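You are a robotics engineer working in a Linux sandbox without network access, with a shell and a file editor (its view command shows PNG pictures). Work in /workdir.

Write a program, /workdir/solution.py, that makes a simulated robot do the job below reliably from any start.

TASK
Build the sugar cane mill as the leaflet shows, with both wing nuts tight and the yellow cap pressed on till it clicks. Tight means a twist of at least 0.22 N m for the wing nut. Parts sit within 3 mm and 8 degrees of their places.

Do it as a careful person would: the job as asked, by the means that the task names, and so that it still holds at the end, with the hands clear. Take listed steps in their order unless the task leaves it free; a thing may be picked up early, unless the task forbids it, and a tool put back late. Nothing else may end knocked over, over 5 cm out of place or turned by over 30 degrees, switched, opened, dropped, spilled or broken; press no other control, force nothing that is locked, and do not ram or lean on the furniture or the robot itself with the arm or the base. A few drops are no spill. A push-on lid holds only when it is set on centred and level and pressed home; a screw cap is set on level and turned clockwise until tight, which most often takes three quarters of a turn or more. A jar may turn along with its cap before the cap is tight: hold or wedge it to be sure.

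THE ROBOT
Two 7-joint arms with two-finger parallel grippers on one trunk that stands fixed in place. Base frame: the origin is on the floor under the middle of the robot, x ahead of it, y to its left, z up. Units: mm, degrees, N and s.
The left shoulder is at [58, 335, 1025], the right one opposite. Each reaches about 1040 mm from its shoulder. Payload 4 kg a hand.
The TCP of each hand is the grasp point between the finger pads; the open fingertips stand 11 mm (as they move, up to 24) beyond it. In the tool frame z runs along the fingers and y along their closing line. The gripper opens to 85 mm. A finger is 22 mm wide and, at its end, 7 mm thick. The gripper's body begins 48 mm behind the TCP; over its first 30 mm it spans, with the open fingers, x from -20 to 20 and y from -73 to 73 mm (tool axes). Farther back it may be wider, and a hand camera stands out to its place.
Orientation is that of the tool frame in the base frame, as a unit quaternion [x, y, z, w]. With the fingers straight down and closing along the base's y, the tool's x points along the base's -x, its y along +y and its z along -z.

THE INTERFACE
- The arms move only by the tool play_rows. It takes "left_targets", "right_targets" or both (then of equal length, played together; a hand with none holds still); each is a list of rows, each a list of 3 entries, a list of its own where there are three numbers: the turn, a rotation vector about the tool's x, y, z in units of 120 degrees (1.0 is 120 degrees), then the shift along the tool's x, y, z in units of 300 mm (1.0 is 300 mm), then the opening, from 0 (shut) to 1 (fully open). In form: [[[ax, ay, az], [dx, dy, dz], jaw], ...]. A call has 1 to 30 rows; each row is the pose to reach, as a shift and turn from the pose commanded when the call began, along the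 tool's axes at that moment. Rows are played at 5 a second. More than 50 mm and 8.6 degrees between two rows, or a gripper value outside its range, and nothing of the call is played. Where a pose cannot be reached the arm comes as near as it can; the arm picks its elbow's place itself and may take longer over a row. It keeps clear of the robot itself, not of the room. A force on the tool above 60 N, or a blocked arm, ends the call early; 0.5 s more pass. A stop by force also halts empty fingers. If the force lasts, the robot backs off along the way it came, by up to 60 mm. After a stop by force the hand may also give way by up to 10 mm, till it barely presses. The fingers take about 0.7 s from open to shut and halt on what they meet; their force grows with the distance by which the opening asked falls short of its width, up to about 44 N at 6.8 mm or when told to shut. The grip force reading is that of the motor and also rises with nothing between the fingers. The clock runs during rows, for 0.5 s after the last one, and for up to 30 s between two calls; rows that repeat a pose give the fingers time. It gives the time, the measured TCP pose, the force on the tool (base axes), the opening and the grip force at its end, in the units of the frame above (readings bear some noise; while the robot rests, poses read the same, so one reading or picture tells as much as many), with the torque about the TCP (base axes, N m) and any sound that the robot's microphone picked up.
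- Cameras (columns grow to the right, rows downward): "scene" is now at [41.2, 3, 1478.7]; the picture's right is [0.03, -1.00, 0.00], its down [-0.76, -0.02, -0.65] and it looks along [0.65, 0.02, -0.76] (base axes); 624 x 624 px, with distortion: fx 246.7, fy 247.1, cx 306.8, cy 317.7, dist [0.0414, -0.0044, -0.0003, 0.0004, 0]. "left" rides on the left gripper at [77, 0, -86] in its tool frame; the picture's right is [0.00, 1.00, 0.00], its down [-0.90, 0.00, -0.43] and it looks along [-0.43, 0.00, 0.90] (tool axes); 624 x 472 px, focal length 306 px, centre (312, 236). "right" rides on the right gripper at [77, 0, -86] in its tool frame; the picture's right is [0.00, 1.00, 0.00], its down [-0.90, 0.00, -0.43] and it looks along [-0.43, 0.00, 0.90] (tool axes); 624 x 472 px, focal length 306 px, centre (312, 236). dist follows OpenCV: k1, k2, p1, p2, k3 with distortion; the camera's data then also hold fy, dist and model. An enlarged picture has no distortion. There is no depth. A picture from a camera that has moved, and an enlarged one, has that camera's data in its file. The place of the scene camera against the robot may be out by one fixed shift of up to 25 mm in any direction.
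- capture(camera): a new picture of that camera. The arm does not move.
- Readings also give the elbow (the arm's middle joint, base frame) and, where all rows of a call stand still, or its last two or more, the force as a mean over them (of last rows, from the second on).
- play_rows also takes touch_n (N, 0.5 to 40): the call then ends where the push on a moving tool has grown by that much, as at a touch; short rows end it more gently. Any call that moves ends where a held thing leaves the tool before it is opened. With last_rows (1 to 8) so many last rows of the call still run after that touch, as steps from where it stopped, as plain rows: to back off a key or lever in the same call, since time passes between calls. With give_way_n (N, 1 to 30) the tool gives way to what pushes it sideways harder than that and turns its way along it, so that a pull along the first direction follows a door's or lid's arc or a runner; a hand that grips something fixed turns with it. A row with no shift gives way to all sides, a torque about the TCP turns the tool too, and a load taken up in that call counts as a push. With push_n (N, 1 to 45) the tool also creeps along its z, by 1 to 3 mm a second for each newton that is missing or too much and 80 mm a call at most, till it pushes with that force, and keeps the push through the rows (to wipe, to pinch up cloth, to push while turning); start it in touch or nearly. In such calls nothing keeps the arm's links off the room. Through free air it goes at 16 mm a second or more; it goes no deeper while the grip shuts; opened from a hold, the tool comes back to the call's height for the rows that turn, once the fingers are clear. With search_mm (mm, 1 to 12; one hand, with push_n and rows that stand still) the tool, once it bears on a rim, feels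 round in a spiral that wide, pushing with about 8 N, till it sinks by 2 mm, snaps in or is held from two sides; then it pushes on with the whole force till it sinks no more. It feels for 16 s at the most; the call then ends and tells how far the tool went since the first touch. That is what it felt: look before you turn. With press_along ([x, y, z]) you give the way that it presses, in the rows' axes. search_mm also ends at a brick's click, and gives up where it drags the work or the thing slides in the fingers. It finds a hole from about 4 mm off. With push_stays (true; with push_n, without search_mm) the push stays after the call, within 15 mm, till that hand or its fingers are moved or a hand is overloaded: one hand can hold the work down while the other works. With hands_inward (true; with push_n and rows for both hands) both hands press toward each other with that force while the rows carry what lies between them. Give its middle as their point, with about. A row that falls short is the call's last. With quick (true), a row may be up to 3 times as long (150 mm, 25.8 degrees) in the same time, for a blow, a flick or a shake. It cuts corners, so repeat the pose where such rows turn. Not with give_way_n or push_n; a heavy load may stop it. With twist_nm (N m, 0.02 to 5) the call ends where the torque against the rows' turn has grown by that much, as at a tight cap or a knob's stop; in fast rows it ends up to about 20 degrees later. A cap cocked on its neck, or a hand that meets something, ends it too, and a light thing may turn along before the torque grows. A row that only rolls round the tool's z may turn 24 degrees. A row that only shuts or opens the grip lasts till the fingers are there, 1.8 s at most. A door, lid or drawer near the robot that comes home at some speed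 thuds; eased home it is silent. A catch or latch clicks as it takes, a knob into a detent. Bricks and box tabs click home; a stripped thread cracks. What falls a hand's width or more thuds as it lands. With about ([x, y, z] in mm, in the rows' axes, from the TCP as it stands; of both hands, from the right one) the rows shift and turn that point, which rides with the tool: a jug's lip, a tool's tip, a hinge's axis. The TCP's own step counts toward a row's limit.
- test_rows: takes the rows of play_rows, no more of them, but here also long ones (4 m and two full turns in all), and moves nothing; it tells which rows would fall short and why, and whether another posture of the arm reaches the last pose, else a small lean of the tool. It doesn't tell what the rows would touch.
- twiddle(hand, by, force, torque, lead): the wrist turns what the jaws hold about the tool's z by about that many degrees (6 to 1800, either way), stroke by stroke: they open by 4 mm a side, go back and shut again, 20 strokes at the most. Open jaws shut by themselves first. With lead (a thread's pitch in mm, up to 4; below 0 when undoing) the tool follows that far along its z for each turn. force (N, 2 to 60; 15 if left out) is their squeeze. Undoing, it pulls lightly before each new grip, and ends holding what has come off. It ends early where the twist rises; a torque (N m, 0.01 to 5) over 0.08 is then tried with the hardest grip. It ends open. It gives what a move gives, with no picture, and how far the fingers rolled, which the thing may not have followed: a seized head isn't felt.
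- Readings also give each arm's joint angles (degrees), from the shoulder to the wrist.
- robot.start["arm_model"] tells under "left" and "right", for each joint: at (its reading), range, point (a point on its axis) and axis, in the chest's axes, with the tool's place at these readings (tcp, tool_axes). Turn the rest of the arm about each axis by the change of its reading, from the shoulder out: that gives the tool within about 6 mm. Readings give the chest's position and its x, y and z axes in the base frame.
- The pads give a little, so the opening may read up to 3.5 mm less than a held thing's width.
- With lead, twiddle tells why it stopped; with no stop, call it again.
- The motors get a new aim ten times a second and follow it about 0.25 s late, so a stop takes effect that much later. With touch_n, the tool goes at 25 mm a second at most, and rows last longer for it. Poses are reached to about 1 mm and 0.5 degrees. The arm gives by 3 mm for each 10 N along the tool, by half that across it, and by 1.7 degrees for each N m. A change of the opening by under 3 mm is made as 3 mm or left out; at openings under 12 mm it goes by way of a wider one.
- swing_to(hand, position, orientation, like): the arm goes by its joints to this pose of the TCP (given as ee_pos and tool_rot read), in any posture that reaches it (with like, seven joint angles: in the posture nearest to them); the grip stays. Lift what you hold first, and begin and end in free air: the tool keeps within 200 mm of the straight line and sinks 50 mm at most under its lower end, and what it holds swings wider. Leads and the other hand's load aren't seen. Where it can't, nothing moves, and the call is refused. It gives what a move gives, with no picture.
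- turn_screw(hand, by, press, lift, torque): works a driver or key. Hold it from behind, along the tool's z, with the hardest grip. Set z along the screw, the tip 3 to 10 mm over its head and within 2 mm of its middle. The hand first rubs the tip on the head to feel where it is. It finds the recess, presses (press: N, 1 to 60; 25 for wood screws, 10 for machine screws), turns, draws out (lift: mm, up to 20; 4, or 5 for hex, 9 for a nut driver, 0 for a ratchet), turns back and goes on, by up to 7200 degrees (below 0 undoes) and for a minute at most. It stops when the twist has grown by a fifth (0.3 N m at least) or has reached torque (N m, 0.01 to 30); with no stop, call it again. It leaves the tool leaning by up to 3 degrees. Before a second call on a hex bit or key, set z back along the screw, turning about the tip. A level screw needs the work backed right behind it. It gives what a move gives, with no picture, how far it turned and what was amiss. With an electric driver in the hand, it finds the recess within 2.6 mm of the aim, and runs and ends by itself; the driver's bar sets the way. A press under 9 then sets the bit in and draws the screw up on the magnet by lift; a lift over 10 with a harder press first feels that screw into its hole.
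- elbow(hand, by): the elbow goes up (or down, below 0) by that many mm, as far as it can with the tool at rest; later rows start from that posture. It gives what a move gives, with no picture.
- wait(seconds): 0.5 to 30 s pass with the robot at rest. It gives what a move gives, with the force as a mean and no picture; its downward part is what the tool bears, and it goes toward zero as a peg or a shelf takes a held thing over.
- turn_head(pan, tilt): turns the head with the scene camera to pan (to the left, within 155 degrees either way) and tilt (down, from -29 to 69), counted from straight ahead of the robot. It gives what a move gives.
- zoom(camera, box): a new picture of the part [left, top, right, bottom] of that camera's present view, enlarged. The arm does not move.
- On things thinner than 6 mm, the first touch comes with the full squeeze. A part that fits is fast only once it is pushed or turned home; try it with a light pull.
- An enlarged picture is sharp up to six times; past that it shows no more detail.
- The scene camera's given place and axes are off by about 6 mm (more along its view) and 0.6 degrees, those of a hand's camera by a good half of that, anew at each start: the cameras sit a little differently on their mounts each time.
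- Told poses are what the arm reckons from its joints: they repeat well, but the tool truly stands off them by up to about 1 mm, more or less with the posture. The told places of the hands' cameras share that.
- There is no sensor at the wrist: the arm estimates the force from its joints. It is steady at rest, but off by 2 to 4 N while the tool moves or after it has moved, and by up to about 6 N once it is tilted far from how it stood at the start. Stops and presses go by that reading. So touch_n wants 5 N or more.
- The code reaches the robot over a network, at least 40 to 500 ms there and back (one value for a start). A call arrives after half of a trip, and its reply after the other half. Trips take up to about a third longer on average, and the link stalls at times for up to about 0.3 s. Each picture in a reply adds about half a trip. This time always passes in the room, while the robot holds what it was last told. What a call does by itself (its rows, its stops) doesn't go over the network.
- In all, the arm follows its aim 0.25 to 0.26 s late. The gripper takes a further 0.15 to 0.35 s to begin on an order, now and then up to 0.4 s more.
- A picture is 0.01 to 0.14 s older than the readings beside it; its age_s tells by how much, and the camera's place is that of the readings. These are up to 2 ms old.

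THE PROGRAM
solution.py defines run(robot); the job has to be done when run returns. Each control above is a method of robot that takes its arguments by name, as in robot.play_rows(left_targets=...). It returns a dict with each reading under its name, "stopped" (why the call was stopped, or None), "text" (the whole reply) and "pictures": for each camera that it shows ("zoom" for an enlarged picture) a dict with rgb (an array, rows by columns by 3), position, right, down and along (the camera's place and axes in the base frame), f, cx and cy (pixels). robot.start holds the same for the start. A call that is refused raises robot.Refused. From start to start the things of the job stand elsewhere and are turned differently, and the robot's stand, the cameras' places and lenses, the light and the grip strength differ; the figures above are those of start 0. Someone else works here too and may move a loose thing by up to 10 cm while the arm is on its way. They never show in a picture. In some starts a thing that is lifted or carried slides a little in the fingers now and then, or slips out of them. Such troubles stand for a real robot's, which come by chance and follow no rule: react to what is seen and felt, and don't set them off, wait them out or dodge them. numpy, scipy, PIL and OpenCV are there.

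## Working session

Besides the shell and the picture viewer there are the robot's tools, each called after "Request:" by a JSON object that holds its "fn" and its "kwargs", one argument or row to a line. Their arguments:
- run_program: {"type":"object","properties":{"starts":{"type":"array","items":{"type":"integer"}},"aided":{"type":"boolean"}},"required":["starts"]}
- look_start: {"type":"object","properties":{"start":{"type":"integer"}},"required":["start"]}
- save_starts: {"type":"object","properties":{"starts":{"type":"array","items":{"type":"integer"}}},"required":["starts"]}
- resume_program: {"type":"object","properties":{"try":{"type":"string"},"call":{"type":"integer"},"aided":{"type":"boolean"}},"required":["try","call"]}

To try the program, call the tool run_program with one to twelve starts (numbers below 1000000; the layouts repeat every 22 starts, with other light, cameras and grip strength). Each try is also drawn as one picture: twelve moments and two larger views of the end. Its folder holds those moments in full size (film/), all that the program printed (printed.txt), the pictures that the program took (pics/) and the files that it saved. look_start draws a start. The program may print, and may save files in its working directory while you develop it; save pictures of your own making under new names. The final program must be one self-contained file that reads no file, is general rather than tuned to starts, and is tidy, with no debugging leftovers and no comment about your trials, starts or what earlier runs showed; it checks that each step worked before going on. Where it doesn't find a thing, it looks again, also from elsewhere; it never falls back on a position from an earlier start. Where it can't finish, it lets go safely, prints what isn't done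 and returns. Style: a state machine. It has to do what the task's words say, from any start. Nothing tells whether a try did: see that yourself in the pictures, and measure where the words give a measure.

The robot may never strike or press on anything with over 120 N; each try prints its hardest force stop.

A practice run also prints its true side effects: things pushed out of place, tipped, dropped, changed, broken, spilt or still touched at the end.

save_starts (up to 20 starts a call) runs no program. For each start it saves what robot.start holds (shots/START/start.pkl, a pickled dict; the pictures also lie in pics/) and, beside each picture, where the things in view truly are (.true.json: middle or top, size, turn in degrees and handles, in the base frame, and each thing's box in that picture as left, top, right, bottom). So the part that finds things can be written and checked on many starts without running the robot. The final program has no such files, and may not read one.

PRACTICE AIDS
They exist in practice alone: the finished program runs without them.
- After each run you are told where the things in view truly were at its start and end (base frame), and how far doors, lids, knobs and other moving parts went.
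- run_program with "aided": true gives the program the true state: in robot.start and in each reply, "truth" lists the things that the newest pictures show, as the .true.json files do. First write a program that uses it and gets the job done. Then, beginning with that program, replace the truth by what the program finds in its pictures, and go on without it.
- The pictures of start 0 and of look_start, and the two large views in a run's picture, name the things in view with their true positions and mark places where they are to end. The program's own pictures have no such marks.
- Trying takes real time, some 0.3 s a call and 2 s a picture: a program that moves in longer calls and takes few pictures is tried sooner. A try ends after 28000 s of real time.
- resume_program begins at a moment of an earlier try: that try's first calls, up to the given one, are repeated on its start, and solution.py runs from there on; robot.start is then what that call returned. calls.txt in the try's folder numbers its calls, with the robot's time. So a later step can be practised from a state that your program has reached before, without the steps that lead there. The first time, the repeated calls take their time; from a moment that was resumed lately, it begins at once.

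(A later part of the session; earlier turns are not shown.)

```bash
cd /workdir && ls && wc -l src/*.py && cat src/e_motion.py
```

```text
bs.py
build.py
c1.py
c2.py
cal.pkl
cal.py
dev.py
drop.py
e1.py
e2.py
e3.py
e4.py
e5.py
e6.py
ed.py
el.py
el2.py
final_a.py
g1.py
g2.py
g3.py
g4.py
ins.py
leaf.pkl
lg.py
m1.py
m2.py
m3.py
m4.py
m5.py
m6.py
m7.py
m8.py
mk.sh
o1.py
o1.txt
o2.txt
off.py
ortho.py
p1.py
p2.py
p5.py
p6.py
p7.py
pfit.py
pics
pmodels.py
q1.py
q2.py
r5.py
runs
s1.py
s2.py
s3.py
s4.py
s5.py
s6.py
s7.py
sheet.py
shots
sl.py
solution.py
src
src_v1
src_v2
src_v3
src_v4
start0
sv.py
t1.py
t2.py
v
v1.py
v2.py
v3.py
v4.py
v5.py
v6.py
v7.py
v8.py
v9.py
x.py
y.py
   264 src/a_geom.py
   264 src/b_models.py
   222 src/c_vision.py
   163 src/d_colour.py
   353 src/e_motion.py
   248 src/f_bench.py
   276 src/g_plan.py
   250 src/h_scout.py
   167 src/i_load.py
   384 src/j_job.py
    50 src/lib0.py
    77 src/lib1.py
    51 src/x_collect.py
    79 src/z_dev.py
  2848 total


# ------------------------------------------------------------------ arms and cameras

UPPER_ARM, FOREARM, WRIST_TO_TCP = 420.8, 314.3, 309.5
ELBOW_DRIFT = np.array([-0.27, -0.12, 0, -0.07, 0.32, 0, -0.22])  # how the arm swings its elbow as each joint turns


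class Trouble(Exception):
    """A step did not work."""


class Dropped(Trouble):
    """The held part has left the fingers."""


def eased(a, b, step):
    """Rows from pose a to pose b that speed up to `step` mm a row and slow down again."""
    distance, angle = apart(a, b)
    length = max(distance, 6.0 * angle)
    for count in itertools.count(1):
        strides = np.minimum(step, 9.0 * np.minimum(np.arange(count) + 1, count - np.arange(count)))
        if strides.sum() >= length:
            return [between(a, b, share) for share in np.cumsum(strides) / strides.sum()]


def zoom_box(view, points):
    """The box, in the picture's proportions, that holds these points."""
    pixels = np.clip(view.project(points), 0, view.size)
    share = np.clip(np.max(np.ptp(pixels, axis=0) / view.size), 1 / 6, 1)
    low = np.clip((pixels.min(0) + pixels.max(0) - share * view.size) / 2, 0, (1 - share) * view.size)
    return [float(edge) for edge in np.r_[low, low + share * view.size].round(2)]


class Arm:
    """One arm with its gripper and camera.  `readings` is the newest reply, shared by both arms;
    `pose` is the tool's commanded pose, from which the next rows count; `sag` is how far below its told place it is;
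    `shunned` are poses where things went wrong."""

    def __init__(self, robot, side, readings):
        self.robot, self.side, self.readings = robot, side, readings
        self.sign = 1 if side == "left" else -1
        self.shoulder = np.array(readings["chest position"]) + [60.0, 329.3 * self.sign, 0.0]
        self.frame = View(readings["pictures"][side])
        self.mount, self.sag, self.sounds, self.shunned = np.eye(4), 0.0, "", []
        self.pose, self.asked, self.parked = self.measured, FULL_OPENING, False

    def read(self, name):
        return np.array(self.readings[f"{self.side}_{name}"], float)

    @property
    def measured(self):
        return pose(self.read("ee_pos") - self.sag * UP, Rotation.from_quat(self.read("tool_rot")).as_matrix())

    @property
    def opening(self):
        return float(self.read("grip_width"))

    @property
    def flipped(self):
        """Whether the wrist is bent the other way than planned, which leaves it little room to roll."""
        return self.read("joint angles")[5] < 0

    @property
    def clicked(self):
        """Whether a push fit has been heard to go home, and not to come off again."""
        return max(self.sounds.rfind("snap"), self.sounds.rfind("click")) > self.sounds.rfind("pop")

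    def call(self, name, **arguments):
        try:
            reply = getattr(self.robot, name)(**arguments)
        except self.robot.Refused as refusal:
            raise Trouble(f"{name} was refused: {refusal}") from None
        self.readings.update(reply)
        self.sounds += str(reply.get("heard") or "")
        return reply

    def correct(self, error):
        """Allows for things having been seen that much too high."""
        self.sag += error
        self.pose = shift(z=-error) @ self.pose

    # Kinematics, with the elbow as high as it goes.

    def posture(self, tool):
        """The seven joint angles for a tool pose, and the distance from shoulder to wrist."""
        x, y, z = tool[:3, 3] - WRIST_TO_TCP * tool[:3, 2] - self.shoulder
        span = math.hypot(x, y, z)
        bend = math.acos(min(1, max(-1, (span ** 2 - UPPER_ARM ** 2 - FOREARM ** 2) / (2 * UPPER_ARM * FOREARM))))
        lift = math.acos(z / span) - math.atan2(FOREARM * math.sin(bend), UPPER_ARM + FOREARM * math.cos(bend))
        pan, lift, bend = math.degrees(math.atan2(y, x)), math.degrees(lift), math.degrees(bend)
        m = (turn("z", pan) @ turn("y", lift + bend))[:3, :3].T @ tool[:3, :3]
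        twist, flex, roll = np.degrees([math.atan2(m[1, 2], m[0, 2]), math.acos(min(1, max(-1, m[2, 2]))),
                                        math.atan2(-m[2, 1], m[2, 0])])
        return np.array([-self.sign * pan, lift, 0, bend, self.sign * twist, flex, self.sign * roll]), span

    def strain(self, tool):
        """How awkward a tool pose is: 0 when easy, infinite when out of reach."""
        joints, span = self.posture(tool)
        inward, lift, (twist, flex, roll) = joints[0], joints[1], np.abs(joints[4:])
        if not (275 < span < 729 and inward < 47 and lift > 10 and 9 < flex < 112 and twist < 110 and roll < 165):
            return np.inf
        excesses = ((span - 675) / 28, (350 - span) / 50, (inward - 38) / 6, (20 - lift) / 7, (30 - flex) / 14, (flex - 95) / 12)
        mishaps = sum(math.dist(tool[:3, 3], bad[:3, 3]) < 70 and np.vdot(tool[:3, :3], bad[:3, :3]) > 2.7 for bad in self.shunned)
        return sum(max(excess, 0) ** 2 for excess in excesses) + (twist / 80) ** 2 + (roll / 125) ** 4 + 3.0 * mishaps

    def heading(self, tool):
        """The tool's turn about the vertical, counted so that the wrist need not pass its stop."""
        outward = bearing(tool[:3, 3] - self.shoulder)
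        return outward + wrap(yaw_of(tool @ turn("x", 180)) - outward)

    def blend(self, a, b, share):
        """A pose on the way from a to b, which leads round the shoulder and never nearer to it."""
        def polar(tool):
            x, y, z = tool[:3, 3] - self.shoulder
            return np.array([np.hypot(x, y), bearing((x, y)), z, self.heading(tool)])

        first, last = polar(a), polar(b)
        radius, pan, z, heading = first + share * (last - first)
        lean = between(turn("z", -first[3]) @ a, turn("z", -last[3]) @ b, share)
        return pose(self.shoulder + apply(turn("z", pan), [radius, 0, z]), (turn("z", heading) @ lean)[:3, :3])

    def blend_joints(self, a, b, share):
        """A pose on the way from a to b on which every joint turns evenly."""
        joints = (1 - share) * self.posture(a)[0] + share * self.posture(b)[0]
        pan, lift, _, bend, twist, flex, roll = joints * [-self.sign, 1, 1, 1, self.sign, 1, self.sign]
        elbow = pose(self.shoulder) @ turn("z", pan) @ turn("y", lift) @ shift(z=UPPER_ARM)
        wrist = elbow @ turn("y", bend) @ shift(z=FOREARM)
        return wrist @ turn("z", twist) @ turn("y", flex) @ turn("z", roll + 180) @ shift(z=WRIST_TO_TCP)

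    # Moves.

    def play(self, poses, opening=None, **options):
        """Plays these tool poses as rows.  Gives the last reply."""
        self.parked = False
        self.asked = self.asked if opening is None else float(np.clip(opening, 0, FULL_OPENING))
        for first in range(0, len(poses), 30):
            batch = poses[first:first + 30]
            twists = [to_twist(inv(self.pose) @ tool) for tool in batch]
            rows = [[(t[3:] / 120).tolist(), (t[:3] / 300).tolist(), self.asked / FULL_OPENING] for t in twists]
            reply = self.call("play_rows", **{f"{self.side}_targets": rows}, **options)
            self.pose = self.measured if reply["stopped"] else batch[-1]
            if "left the tool" in (reply["stopped"] or ""):
                raise Dropped(reply["stopped"])
            if reply["stopped"]:
                break
        return reply

    def run(self, poses, opening=None):
        """Plays rows through free air, where the measured pose is a noisy check on the commanded one."""
        reply = self.play(poses, opening)
        distance, angle = apart(self.pose, self.measured)
        self.pose = between(self.pose, self.measured, 0.25 if distance < 2.0 and angle < 1.5 else 1.0)
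        if reply["stopped"] or distance > 15:
            self.shunned += [poses[-1]] * 3
            raise Trouble(f"the {self.side} arm did not get there: {reply['stopped']}")

    def glide(self, *goals, opening=None, step=36.0):
        stops = (self.pose,) + goals
        self.run([row for a, b in zip(stops, stops[1:]) for row in eased(a, b, step)], opening)

    def follow(self, stops, step, opening=None, before=(), after=()):
        """Goes along a chain of close stops, with these rows before and after; it pauses where the elbow has swung far out."""
        swing = np.ptp([self.posture(stop)[0] @ ELBOW_DRIFT for stop in stops])
        marks = np.unique(np.linspace(0, len(stops) - 1, int(swing / 44) + 2).astype(int))
        for first, last in zip(marks, marks[1:]):
            self.run([*before] * int(first == 0) + paced(stops[first:last + 1], step) + [*after] * int(last == marks[-1]), opening)
            self.raise_elbow()

    def rise(self, by):
        """Straight up, or as nearly so as the arm reaches."""
        for share in (1.0, 0.7, 0.4):
            if np.isfinite(self.strain(goal := shift(z=share * by) @ self.pose)):
                break
        self.glide(goal)

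    def feel(self, goal, force, step=4.0):
        """Moves slowly until the push on the tool has grown by that force; tells whether it did."""
        start = self.pose
        distance, angle = apart(start, goal)
        count = int(max(distance / step, angle / 3)) + 1
        stopped = self.play([between(start, goal, (k + 1) / count) for k in range(count)], touch_n=force)["stopped"]
        if stopped and "on something" in stopped:
            self.shunned += [goal] * 3
            raise Trouble(f"the {self.side} arm is in the way: {stopped}")
        if stopped and "row's line" in stopped:
            way = (goal - start)[:3, 3]
            self.pose = between(start, goal, (self.measured - start)[:3, 3] @ way / max(way @ way, 1e-6))
        return bool(stopped)

    def press(self):
        """From a light touch, presses straight down with about 50 N; the arm gives twice as much along the tool as across it."""
        way = unit(UP + self.pose[2, 2] * self.pose[:3, 2])
        self.play([pose(-4 * way) @ self.pose])
        self.feel(pose(-36 * way) @ self.pose, 40.0, step=1.3)

    def jaws(self, opening):
        self.play([self.pose], opening)

    def swing(self, tool):
        self.call("swing_to", hand=self.side, position=tool[:3, 3].tolist(), like=self.posture(tool)[0].tolist(),
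                  orientation=Rotation.from_matrix(tool[:3, :3]).as_quat().tolist())
        self.pose = self.measured

    def raise_elbow(self):
        """Brings the elbow back up, and so away from the wall and the other arm."""
        highest = self.shoulder[2] + UPPER_ARM * np.cos(np.radians(self.posture(self.pose)[0][1]))
        sag = highest - self.read("elbow")[2]
        if sag > 16:
            self.call("elbow", hand=self.side, by=float(sag))
            self.pose = self.measured

    # The hand's camera.

    def bodies(self):
        """What this arm hides from other cameras."""
        tool, links = self.pose, Shape(1.0)
        joints = self.shoulder, self.read("elbow"), apply(tool, [0, 0, -WRIST_TO_TCP])
        for a, b in zip(joints, joints[1:]):
            links.block(np.vstack([end + corners(-55, 55, -55, 55, -55, 55) for end in (a, b)]))
        return [(links, np.eye(4)), (WRIST, tool), (finger_shape(round(self.opening)), tool)]

    def look(self, points=None):
        """A picture of the whole view, or enlarged round these points.  Its `tool` is the hand's pose in it."""
        if points is None:
            picture = self.call("capture", camera=self.side)["pictures"][self.side]
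        else:
            self.frame.pose = self.pose @ CAMERA_MOUNT @ self.mount
            picture = self.call("zoom", camera=self.side, box=zoom_box(self.frame, points))["pictures"]["zoom"]
        view = View(picture, self.mount)
        view.pose, view.tool = shift(z=-self.sag) @ view.pose, shift(z=-self.sag) @ view.told @ inv(CAMERA_MOUNT)
        view.blockers = [(finger_shape(round(self.opening)), view.tool), (PALM, view.tool)]
        return view

    def calibrate(self):
        """Finds from the finger pads how the camera sits on the hand."""
        for opening in (40.0, 55.0, 30.0):
            self.jaws(opening)
            half, tip = self.opening / 2 + 16, fingertip(self.opening)
            view = self.look(apply(self.pose, corners(-13, 13, -half, half, tip - 43, tip + 9)))
            view.pose, view.blockers = CAMERA_MOUNT, []
            fit = locate([view], pad_shape(self.opening), np.eye(4), [8, 8, 10, 0.8, 0.8, 0.8], CAMERA_MOUNT)
            if fit.score > 0.72:
                self.mount = inv(fit.pose @ CAMERA_MOUNT) @ CAMERA_MOUNT
                return
        raise Trouble(f"the {self.side} camera does not show its fingers clearly")


class Head:
    """The scene camera."""

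    def __init__(self, arms, readings):
        self.arms, self.mount = arms, np.eye(4)
        self.frame = View(readings["pictures"]["scene"])

    def face(self, pan, tilt):
        self.arms[0].call("turn_head", pan=float(pan), tilt=float(tilt))
        self.frame = self.look()

    def look(self, points=None):
        if points is None:
            picture = self.arms[0].call("capture", camera="scene")["pictures"]["scene"]
        else:
            self.frame.pose = self.frame.told @ self.mount
            picture = self.arms[0].call("zoom", camera="scene", box=zoom_box(self.frame, points))["pictures"]["zoom"]
        view = View(picture, self.mount)
        view.blockers = [body for arm in self.arms for body in arm.bodies()]
        return view


# ------------------------------------------------------------------ free space

BENCH = rectangle(-210, 480, -596, 596)
ROOM = (corners(-800, 700, -900, -592, 0, 3000), corners(440, 700, -900, 1100, 0, 3000),
        corners(-210, 440, 620, 1100, 0, 60), corners(130, 440, 700, 1100, 0, 280))


class Relief:
    """How high things stand at each spot round the mill."""

    CORNER, EXTENT = np.array([-800.0, -900.0]), np.array([1500, 2000])

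    def __init__(self, mill, bodies):
        self.back, self.maps = inv(mill), {}
        self.bodies = sorted([apply(self.back, body) for body in bodies] + list(ROOM), key=lambda p: p[:, 2].max())

    def heights(self, margin):
        """The size of a cell, and the map with everything widened by the margin."""
        if margin not in self.maps:
            cell = max(1.0, margin / 4)
            heights = np.full(np.int32(self.EXTENT[::-1] / cell), -DECK, np.float32)
            for points in self.bodies:
                outline = cv2.convexHull(np.int32(16 * (points[:, :2] - self.CORNER) / cell))
                cv2.fillConvexPoly(heights, outline, float(points[:, 2].max()), shift=4)
            size = 2 * int(margin / cell) + 1
            self.maps[margin] = cell, cv2.dilate(heights, cv2.getStructuringElement(cv2.MORPH_ELLIPSE, (size, size)))
        return self.maps[margin]

    def over_bench(self, tool):
        return abs(apply(self.back, tool[:3, 3])[0] - 20) < 170

    def rise(self, tool, skin, margin=18):
        """How far the skin, in the tool's frame, has to go up to be free; below 0 if it is free already."""
        cell, heights = self.heights(margin)
        points = apply(self.back @ tool, skin)
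        column, row = np.clip(np.rint((points[:, :2] - self.CORNER) / cell).astype(int), 0, np.array(heights.shape[::-1]) - 1).T
        return float(np.max(heights[row, column] - points[:, 2]))

    def hand_rise(self, tool, opening, margin):
        """The same for a hand whose fingers come close to things; the arm's last link keeps its distance."""
        return max(self.rise(tool, hand_skin(opening), margin), self.rise(tool, LINK_SKIN))


def routes(arm, relief, skin, start, goal, margin=18):
    """The arm's ways up, over or round what stands between, and to above the goal; each is a list of close stops."""
    way = (goal - start)[:3, 3] * [1, 1, 0]
    swing = max(abs(arm.heading(goal) - arm.heading(start)), apart(start, goal)[1])
    shares = np.linspace(0, 1, int(max(np.linalg.norm(way) / (0.6 * margin), swing / 4)) + 2)
    bulges = (0, 0.2, -0.2, 0.4, -0.4) if np.linalg.norm(way) > 100 else (0,)
    for blend, bulge in [(arm.blend, bulge) for bulge in bulges] + [(arm.blend_joints, 0)]:
        tools = [pose(bulge * np.sin(np.pi * share) * np.cross(UP, way)) @ blend(start, goal, share) for share in shares[1:-1]]
        tools = [start] + tools + [goal]
        rises = np.array([max(relief.rise(tool, skin, margin) + 0.9 * margin, 0) for tool in tools])
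        for i, j in itertools.combinations(range(len(shares)), 2):
            rises[i:j + 1] = np.maximum(rises[i:j + 1], np.linspace(rises[i], rises[j], j - i + 1))
        stops = [shift(z=rise) @ tool for tool, rise in zip(tools, rises)]
        reached = [np.isfinite(arm.strain(tool)) for tool in stops]
        if rises[0] < 5 and reached[-1]:
            reached = reached[reached.index(True):] if np.isinf(arm.strain(start)) else reached[1:]
        if rises.max() < 400 and all(reached) and (not bulge or all(relief.over_bench(tool) for tool in stops)):
            yield stops


def route(arm, relief, skin, start, goal):
    """The plainest way, or None if there is none."""
    return next(routes(arm, relief, skin, start, goal), None)


def effort(arm, stops):
    """A way is better the lower, the shorter and the less awkward it is."""
    length = sum(math.dist(a[:3, 3], b[:3, 3]) for a, b in zip(stops, stops[1:]))
    return np.mean([stop[2, 3] + 6 * min(arm.strain(stop), 20) for stop in stops]) + 0.2 * length


def paced(stops, step):
    """Rows along a chain of close stops, which speed up and slow down at its ends."""
    gaps = [max(distance, 6.0 * angle, 1e-6) for distance, angle in map(apart, stops, stops[1:])]
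    marks = np.r_[0, np.cumsum(gaps)]
    rows = []
    for row in eased(np.eye(4), shift(marks[-1]), step):
        k = min(np.searchsorted(marks, row[0, 3], "right"), len(gaps)) - 1
        rows.append(between(stops[k], stops[k + 1], (row[0, 3] - marks[k]) / gaps[k]))
    return rows
```

```bash
cd /workdir && cat src/h_scout.py src/i_load.py
```

```text
# ------------------------------------------------------------------ finding things

class Scout:
    """Moves the arms through free air, and looks for the mill and its parts."""

    def __init__(self, robot):
        self.readings = dict(robot.start)
        self.arms = [Arm(robot, side, self.readings) for side in ("left", "right")]
        self.head = Head(self.arms, self.readings)
        self.bench, self.homes = None, {}

    def make_room(self, arm):
        for other in self.arms:
            if other is not arm and not other.parked:
                self.park(other)

    def park(self, arm):
        self.travel(arm, self.homes[arm])
        arm.parked = True

    def travel(self, arm, goal, opening=None):
        """Takes an empty hand to a pose; a flipped wrist is first swung back, high over the bench."""
        if arm.flipped:
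            pan = np.clip(bearing(self.bench.mill[:3, 3] - arm.shoulder), -35, 35)
            aloft = hand_pose(arm.shoulder + apply(turn("z", pan), [430, 0, 30]), pan)
            self.cross(arm, aloft)
            arm.swing(aloft)
        self.cross(arm, goal, opening)

    def cross(self, arm, goal, opening=None):
        """Takes an empty hand up, across and down."""
        skin = hand_skin(round(max(arm.opening, opening or 0)))
        for roaming in (105, 30, 0):
            if stops := route(arm, self.bench.relief(roaming=roaming), skin, arm.pose, goal):
                arm.run(eased(arm.pose, stops[0], 36))
                return arm.follow(stops, 40, opening, after=eased(stops[-1], goal, 36))
        raise Trouble(f"the {arm.side} arm has no free way")

    def overlook(self, target, distance, slant=0, side=0, arms=None):
        """Takes a hand to where its camera sees a spot from `slant` degrees off the vertical and `side` degrees round."""
        relief, choices = self.bench.relief(roaming=30), []
        ways = itertools.product(arms or self.arms, range(-90, 91, 30), range(-10, 61, 10), (0, 40, 90, 150))
        for arm, heading, tilt, farther in ways:
            tool = hand_pose((0, 0, 0), yaw_of(self.bench.mill) + heading, tilt)
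            camera = tool @ CAMERA_MOUNT
            sight = camera[:3, :3] @ unit(np.array([0, -0.27, 1]))
            tool = pose(target - (distance + farther) * sight - camera[:3, 3]) @ tool
            cost = ((np.degrees(np.arccos(-sight[2])) - slant) / 15) ** 2 + ((heading - side) / 40) ** 2
            cost += arm.strain(tool) + 0.5 * arm.parked + farther / 60
            if np.isfinite(cost) and relief.rise(tool, hand_skin(85)) < -15:
                choices.append((cost, arm, tool))
        for _, arm, tool in sorted(choices, key=lambda choice: choice[0])[:6]:
            if route(arm, relief, hand_skin(85), arm.pose, tool):
                with contextlib.suppress(Trouble):
                    self.make_room(arm)
                    self.travel(arm, tool, FULL_OPENING)
                    return arm
        return None

    def view_of(self, *where, **how):
        arm = self.overlook(*where, **how)
        return arm and arm.look()

    def sweeping(self, target, distance):
        """Takes one hand to straight above a spot, then to either side of that; gives the arm at each stop."""
        if arm := self.overlook(target, distance):
            yield arm
            above, relief = arm.pose, self.bench.relief(roaming=30)
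            base = 0.4 * np.linalg.norm(apply(above, CAMERA_MOUNT[:3, 3]) - target)
            for way in (above[:3, 1], -above[:3, 1]):
                for tool in (pose(share * base * way + rise * UP) @ above for share in (1, 0.6) for rise in (0, 40, 90)):
                    if np.isfinite(arm.strain(tool)) and relief.rise(tool, hand_skin(85)) < -15:
                        with contextlib.suppress(Trouble):
                            self.travel(arm, tool)
                            yield arm
                        break

    def pose_on(self, point, opening, ways):
        """The arm and tool pose for fingertips on a point, and the first of these level `ways` that they can go from there."""
        relief, skin, choices = self.bench.relief(), hand_skin(opening), []
        asides = [0 * UP, *at_height(circle(5, 4 * any(map(np.any, ways))), 0)]
        for heading, tilt, roll in itertools.product(ALL_ROUND, (0, 5, 10, 20, 30, 45, -15, -30), (0, 20, -20)):
            tool = hand_pose((0, 0, 0), heading, tilt, roll)
            tips = apply(tool, skin)
            tool = pose(point - np.average(tips, 0, np.exp(3 * (tips[:, 2].min() - tips[:, 2])))) @ tool
            for aside in itertools.islice((aside for aside in asides if relief.rise(pose(aside) @ tool, skin, 3) < 4), 1):
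                cost = (tilt / 5) ** 2 + (roll / 3) ** 2 + aside @ aside
                choices += [(cost + arm.strain(tool) + arm.strain(shift(z=HOVER) @ tool) + arm.parked
                             + apart(arm.pose, tool)[1] / 90, arm, pose(aside) @ tool) for arm in self.arms]
        choices = sorted((choice for choice in choices if np.isfinite(choice[0])), key=lambda choice: choice[0])
        for way, (_, arm, tool) in itertools.product(ways, choices[:40]):
            tools = (pose(share * way) @ tool for share in np.linspace(1, 0, 12))
            if all(relief.rise(there, skin, 3) < 4 and np.isfinite(arm.strain(there)) for there in tools):
                return arm, tool, way
        raise Trouble("no hand reaches the spot that is to be touched")

    def poke(self, point, opening=0, ways=(0 * UP,)):
        """Sets a hand's fingertips lightly on a point, from above.  Gives what `pose_on` chose."""
        arm, tool, way = self.pose_on(point, opening, ways)
        self.make_room(arm)
        self.travel(arm, shift(z=12) @ tool, opening)
        if not arm.feel(shift(z=-12) @ tool, 8.0):
            raise Trouble("the fingertips met nothing")
        return arm, tool, way

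    def spot_base(self):
        """The rough pose of the green base in the scene camera's picture."""
        for pan, tilt in ((None, None), (0, 50), (40, 45), (-40, 45), (80, 45), (-80, 45)):
            if pan is not None:
                self.head.face(pan, tilt)
            view = self.head.frame
            ground = view.ground(view.pixels, USUAL_DECK - DECK)
            near = np.abs(np.hypot(ground[..., 0], ground[..., 1]) - 700) < 300
            maps = {colour: values * near for colour, values in colour_maps(view, near & (ground[..., 0] > 100)).items()}
            guesses = [guess for pixel, _ in blobs(view, maps["green"], USUAL_DECK, 4000)[:4]
                       for guess in match(view, maps, BASE, np.eye(4), pixel, USUAL_DECK, 90)]
            score, place = max(guesses, key=lambda guess: guess[0], default=(0.0, None))
            if score > 0.45:
                facing = abs(wrap(yaw_of(place) - bearing(place[:3, 3]))) < 90
                return place if facing else slide(view, maps, BASE, spun(BASE, place, 180), 30)[1]
        raise Trouble("the mill's base is not in sight")

    def fit_base(self, view, reach, angles, spread):
        maps = self.bench.maps(view, [])
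        guesses = [slide(view, maps, BASE, spun(BASE, self.bench.mill, angle), reach) for angle in angles]
        guesses.sort(key=lambda guess: -guess[0])
        return max((locate([view], BASE.shape, place, spread) for _, place in guesses[:4]), key=lambda fit: fit.score)

    def close_up(self):
        """An enlarged picture of the base from the head, and the base's pose in it, which is noted; None if it is unclear."""
        view = self.head.look(apply(self.bench.mill, corners(-130, 130, -200, 200, -DECK, 100)))
        fit = self.fit_base(view, 70, range(-45, 46, 3), [8, 8, 8, 0.6, 0.6, 2.5])
        if fit.score < 0.56:
            return None
        self.bench.mill = pose([*fit.pose[:2, 3], USUAL_DECK]) @ turn("z", yaw_of(fit.pose))
        return view, fit.pose

    def home_for(self, arm):
        """A tool pose that is out of the way of the other arm and of the scene camera."""
        relief, wanted = self.bench.relief(roaming=30), 45 * arm.sign + yaw_of(self.bench.mill)
        for off in sorted(range(-90, 91, 10), key=abs):
            tool = hand_pose(arm.shoulder + apply(turn("z", wanted + off), [400, 0, -20]), wanted + off)
            if all(relief.rise(shift(*xy) @ tool, hand_skin(85)) < -30 for xy in circle(45, 8)):
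                return tool
        raise Trouble(f"the {arm.side} arm has no room to stand by")

    def stand_by(self):
        """Swings the arms home, and finds how their cameras sit."""
        for arm in self.arms:
            self.homes[arm] = self.home_for(arm)
            arm.swing(self.homes[arm])
            arm.calibrate()
            arm.parked = True

    def halves(self):
        return [self.head.look(apply(self.bench.mill, corners(-200, 300, y - 295, y + 295, -DECK, -DECK))) for y in (-295, 295)]

    def measure_base(self):
        """Looks at the base with each hand: the first one finds its pose, the second how much higher it sees things."""
        bench, first = self.bench, None
        for arm in sorted(self.arms, key=lambda arm: np.linalg.norm(arm.shoulder - bench.mill[:3, 3])):
            for side in (0, 40, -40):
                view, reach = self.view_of(bench.mill[:3, 3], 340, side=side, arms=[arm]), 10 if first else 55
                if view and (fit := self.fit_base(view, reach, range(-8, 9, 2), [8, 8, 5, 0.3, 0.3, 2])).score > 0.6:
                    if first:
                        arm.correct(fit.pose[2, 3] - bench.mill[2, 3])
                    else:
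                        first, bench.mill = view, pose(fit.pose[:3, 3]) @ turn("z", yaw_of(fit.pose))
                    break
        if not first:
            raise Trouble("the hands' cameras do not show the base clearly")
        return first

    def survey(self):
        """Finds the base, the leaflet and the parts, and the scene camera's true place."""
        bench = self.bench = Bench(self.spot_base())
        behind = Shape(1.0)
        behind.block(corners(150, 480, -420, 420, 0, 240))
        bench.fixtures = [(behind, bench.mill)]
        self.close_up()
        self.stand_by()
        for pan, tilt in ((0, 50), (10, 44), (-10, 56), (0, 62)):
            self.head.face(bearing(bench.mill[:3, 3]) + pan, tilt)
            if sighting := self.close_up():
                break
        else:
            raise Trouble("the scene camera does not show the base clearly")
        far, rough = sighting
        back = self.head.look(apply(bench.mill, corners(170, 400, -380, 380, -DECK, 230)))
        views = self.halves()
        near = self.measure_base()
        seen = locate([far], BASE.shape, pose(rough[:3, 3], bench.mill[:3, :3]), [10, 10, 10, 0.5, 0.5, 0.5]).pose
        self.head.mount = inv(far.told) @ bench.mill @ inv(seen) @ far.told
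        for view in views + [back]:
            view.pose = view.told @ self.head.mount
        fits = [locate([back], LEAFLET.shape, bench.mill @ shift(x, y, -DECK), [45, 45, 1, 0.2, 0.2, 20])
                for x in (205, 265) for y in range(-240, 241, 80)]
        leaflet = max(fits, key=lambda fit: fit.score)
        if leaflet.score > 0.65:
            bench.fixtures = [(LEAFLET.shape, leaflet.pose)]
        for view in views + [near]:
            bench.scan(view)
        bench.lost.clear()

    def examine(self, thing):
        """Looks closely, from three places, at a thing that has fallen.  Gives what it turns out to be; None if unclear."""
        bench, radius, views = self.bench, thing.kind.radius, []
        for arm in self.sweeping(thing.middle, 140 + 1.5 * radius):
            if not views:
                bench.review(arm.look())
            views.append(arm.look(thing.middle + at_height(circle(radius + 65, 8), 0)))
        bench.forget(thing)
        if found := views and bench.trace(views, bench.alike(thing.kind), thing):
            bench.lost.remove(thing)
            found.doubtful = False
        return found or None

    def take_in(self, views, kinds):
        """Looks for missing things in the newest picture, and for those of these kinds in the last three together."""
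        self.bench.scan(views[-1])
        for kind in set(kinds) & set(self.bench.missing()) if len(views) > 1 else ():
            self.bench.trace(views[-3:], [kind])

    def look_for(self, lost):
        """Looks round the place where a thing was last seen."""
        bench, views = self.bench, []
        for arm in self.sweeping(np.r_[lost.middle[:2], bench.level + DECK], 280):
            views.append(arm.look())
            self.take_in(views, [lost.kind])
            if lost.kind not in bench.missing():
                return
        if views:
            bench.sweep(views, lost)

    def tour(self):
        """Pictures of the whole bench, one after the other: from the head, then from all over."""
        self.make_room(None)
        yield from self.halves()
        spots = ((0, 0), (120, 0), (100, 300), (0, 400), (-130, 150), (-130, -150), (0, -400), (100, -300))
        for slant, side in ((10, 0), (35, 0), (30, 70), (30, -70)):
            yield from filter(None, (self.view_of(apply(self.bench.mill, [*spot, -DECK]), 380, slant, side) for spot in spots))

    def search(self, kinds):
        """Looks all round until none of these kinds is missing any more."""
        views, tour = [], self.tour()
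        while set(kinds) & set(self.bench.missing()) and (view := next(tour, None)):
            views = views[-2:] + [view]
            self.take_in(views, kinds)


# ------------------------------------------------------------------ a part in a hand

class Misheld(Trouble):
    """The part cannot be mounted as it sits in the fingers."""


class Load:
    """A part on its way.  `held` is its pose in the tool's frame, and `target` the pose that it is to get;
    `berth` is the tool's planned pose for that, and `socket` the seat's pose as the hand's camera sees it."""

    def __init__(self, bench, plan):
        self.bench, self.arm, self.thing, self.kind = bench, plan.arm, plan.thing, plan.thing.kind
        self.grip, self.origin, self.gripped, self.clarity = plan.pick.grip, plan.thing.pose, True, 0.72
        self.fallen = bench.astray(self.thing)
        self.held = plan.held if plan.pick.roll else inv(self.arm.measured) @ self.origin
        self.seat = self.socket = self.berth = self.target = self.opening = None

    def bind(self, target, berth, seat, opening):
        """Sets where the part is to go, and how far the fingers open there."""
        self.target, self.berth, self.seat, self.opening = target, berth, seat, opening

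    @property
    def aim(self):
        """The tool's pose that puts the part on its target."""
        return self.target @ inv(self.held)

    @property
    def height(self):
        """How far the part is above its target."""
        return (self.arm.measured @ self.held)[2, 3] - self.target[2, 3]

    @property
    def skin(self):
        return np.r_[hand_skin(round(self.grip.width)), apply(self.held, self.kind.skin)]

    def between_pads(self, tool):
        """A level frame at the middle of the grip, with y across the pads."""
        return pose(apply(tool, (fingertip(self.grip.width) - self.grip.depth) * UP)) @ turn("z", bearing(tool[:3, 1]) - 90)

    # Moves.

    def carry_to(self, tool, margin=18):
        """Takes the part to above that tool pose, that far clear of everything, and no higher than it must."""
        arm = self.arm
        stops = min(routes(arm, self.bench.relief(self.thing), self.skin, arm.pose, tool, margin),
                    key=lambda stops: effort(arm, stops), default=None)
        if not stops:
            raise Trouble(f"the {self.kind.name} has no free way")
        arm.follow(stops, 14 + margin, before=eased(arm.pose, stops[0], 27))

    def go_to(self, height):
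        self.arm.glide(shift(z=height) @ self.aim, step=24)

    def lower(self, height, force=9.0):
        """Lowers the part to that height, or until it meets something; tells the height reached."""
        self.arm.feel(shift(z=height) @ self.aim, force)
        return self.height

    def stir(self, top, bottom):
        """Lowers the part between these heights in small circles, so that holes that are a little off find their studs."""
        if self.lower(top) < top + 3:
            ways = np.tile(circle(1.4, 8), (3, 1))
            self.arm.play([pose([*way, height]) @ self.aim for way, height in zip(ways, np.linspace(top, bottom, len(ways)))])
            self.go_to(bottom)

    def turn(self, angles, rises, **options):
        """Turns the part about its target's axis by these angles, one a row; tells whether that was stopped."""
        arm, axis, start = self.arm, self.target[:3, 3], self.arm.pose
        rows = [shift(z=rise) @ swivel(start, axis, angle) for angle, rise in zip(angles, rises)]
        stopped = arm.play(rows, **options)["stopped"]
        self.thing.pose = arm.pose @ self.held
        return bool(stopped)

    def ground(self):
        """Lowers a part that is still gripped until it rests on something."""
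        with contextlib.suppress(Trouble):
            if self.gripped:
                self.arm.feel(shift(z=self.bench.level - self.arm.pose[2, 3]) @ self.arm.pose, 7.0)

    def let_go(self, opening=None):
        self.gripped = False
        self.arm.jaws(opening or self.opening)

    # Measuring.  A picture tells depth badly, so heights that are known are not left to the fit.

    def measure(self, resting=False):
        """Finds how the part sits in the fingers.  Once it is lifted it may sink in them, and a long one may swing."""
        arm, kind, others = self.arm, self.kind, self.bench.bodies(self.thing)
        points = apply(arm.pose @ self.held, kind.hull.points)
        view, best = arm.look(np.r_[points + 8, points - 8]), Fit(None, 0.0, 0)
        sway = 4.0 * (kind.radius > 45 or self.fallen)
        usual = [3, 2, 2 * self.fallen, sway, sway, 5] if resting else [0, 0.5, 9, sway, 2 * sway, 3]
        for spread in (usual, [5, 1, 5, 3, 4, 6], [14, 2, 14, 9, 35, 15]):
            fit = locate([view], kind.shape, view.tool @ self.held, spread, self.between_pads(view.tool), others)
            best = fit if fit.score > best.score + (0.08 if best.score > 0.55 else 0.03) else best
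            if best.score > self.clarity:
                break
        if best.score < 0.55:
            raise Misheld(f"the {kind.name} is not clearly seen in the fingers")
        spin = 0
        if kind is GEAR:
            spin = max((0, 30, -30), key=lambda spin: refine([view], kind.shape, best.pose @ turn("z", spin),
                                                             np.full(6, 0.5), None, others).score)
        self.held = inv(view.tool) @ best.pose @ turn("z", spin)
        self.clarity = np.clip(best.score - 0.06, 0.66, 0.8)
        self.thing.pose = arm.pose @ self.held

    def stand_off(self):
        """A tool pose beside the seat from which the camera looks past the part at the seat."""
        arm, seat, skin = self.arm, self.seat, self.skin
        site, relief = self.bench.site(seat), self.bench.relief(self.thing)
        above = shift(z=seat.entry + 16) @ self.aim
        local = site.edges_from(apply(inv(self.bench.mill @ seat.pose) @ above, CAMERA_MOUNT[:3, 3]))[0]
        points = apply(self.bench.mill @ seat.pose, local)
        weights = 1 / (1 + (np.hypot(local[:, 0], local[:, 1]) / (0.5 * seat.span)) ** 2)

        def worth(tool):
            arm.frame.pose = tool @ CAMERA_MOUNT
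            hand = [(finger_shape(round(arm.opening)), tool), (PALM, tool), (self.kind.shape, tool @ self.held)]
            seen = arm.frame.shows(arm.frame.project(points)) & arm.frame.unhidden(points, hand)
            return (np.average(seen, weights=weights) - 0.02 * arm.strain(tool) - 0.002 * apart(tool, above)[0]
                    - 0.004 * max(relief.rise(tool, skin) + 16, 0))

        return max([above] + [shift(*xy) @ above for radius in (30, 50, 80) for xy in circle(radius, 8)], key=worth)

    def measure_seat(self):
        """Finds the seat as this hand's camera sees it; on a shaft, it is turned as the shaft's square is."""
        bench, seat = self.bench, self.seat
        site, place = bench.site(seat), bench.mill @ seat.pose
        view = self.arm.look(apply(place, np.r_[site.points, corners(-25, 25, -25, 25, -10, seat.entry + 5)]))
        square = yaw_of(inv(place) @ bench.part_at(seat.y, *ROLLERS).pose) if seat.keyed else 0
        swing = 45 if seat.keyed else 10 if seat.kind is CAP else 0.6 if seat.kind is BEAM else 0 if seat.step else 3
        reach = 4.5 if seat.step else 9
        others = [thing.body for thing in bench.loose() if seat.step or thing.kind is not HOLDER]
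        fit = locate([view], site, place, [reach, reach, 0, 0, 0, swing], None, others)
        self.socket = (fit.pose if fit.score > 0.48 and fit.count > 40 else place) @ turn("z", square)

    def measure_middle_gear(self):
        middle = self.bench.part_at(0, GEAR)
        view = self.arm.look(apply(middle.pose, 1.3 * GEAR.hull.points))
        fit = locate([view], GEAR.shape, middle.pose, [4, 4, 0, 0, 0, 15], None, self.bench.bodies(middle))
        if fit.score > 0.55:
            middle.pose = middle.pose @ turn("z", yaw_of(inv(middle.pose) @ fit.pose))

    def take_aim(self, offset=(0, 0)):
        """Sets the target in the socket, or that far off along and across the pads, turned so that the hand can follow."""
        arm, seat, relief = self.arm, self.seat, self.bench.relief(self.thing)
        period = 90 if seat.keyed else seat.period
        as_held = yaw_of(inv(self.socket) @ self.berth @ self.held)
        aside = pose(self.between_pads(self.berth)[:3, :2] @ offset)
        for spin in [round(as_held / period) * period] * (period >= 90) + [as_held] * (period < 90 or seat.kind in ROLLERS):
            self.target = aside @ self.socket @ turn("z", spin)
            if (np.isfinite(arm.strain(self.aim) + arm.strain(shift(z=seat.entry + 8) @ self.aim))
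                    and relief.hand_rise(self.aim, self.opening, 1) < 2.0):
                return
        raise Misheld(f"the {seat.kind.name} has shifted too far in the fingers")

    def observe(self, place, spin):
        """Fits the released part near that place, whose turn is known within `spin` degrees."""
        points, others = apply(place, self.kind.hull.points), self.bench.bodies(self.thing)
        view, best = self.arm.look(np.r_[points + 12, points - 12]), Fit(place, 0.0, 0)
        for spread in ([3, 3, 0, 0, 0, spin], [3, 3, 9, 4, 4, spin]):
            fit = locate([view], self.kind.shape, place, spread, None, others)
            best = fit if fit.score > best.score + 0.07 else best
        return best
```

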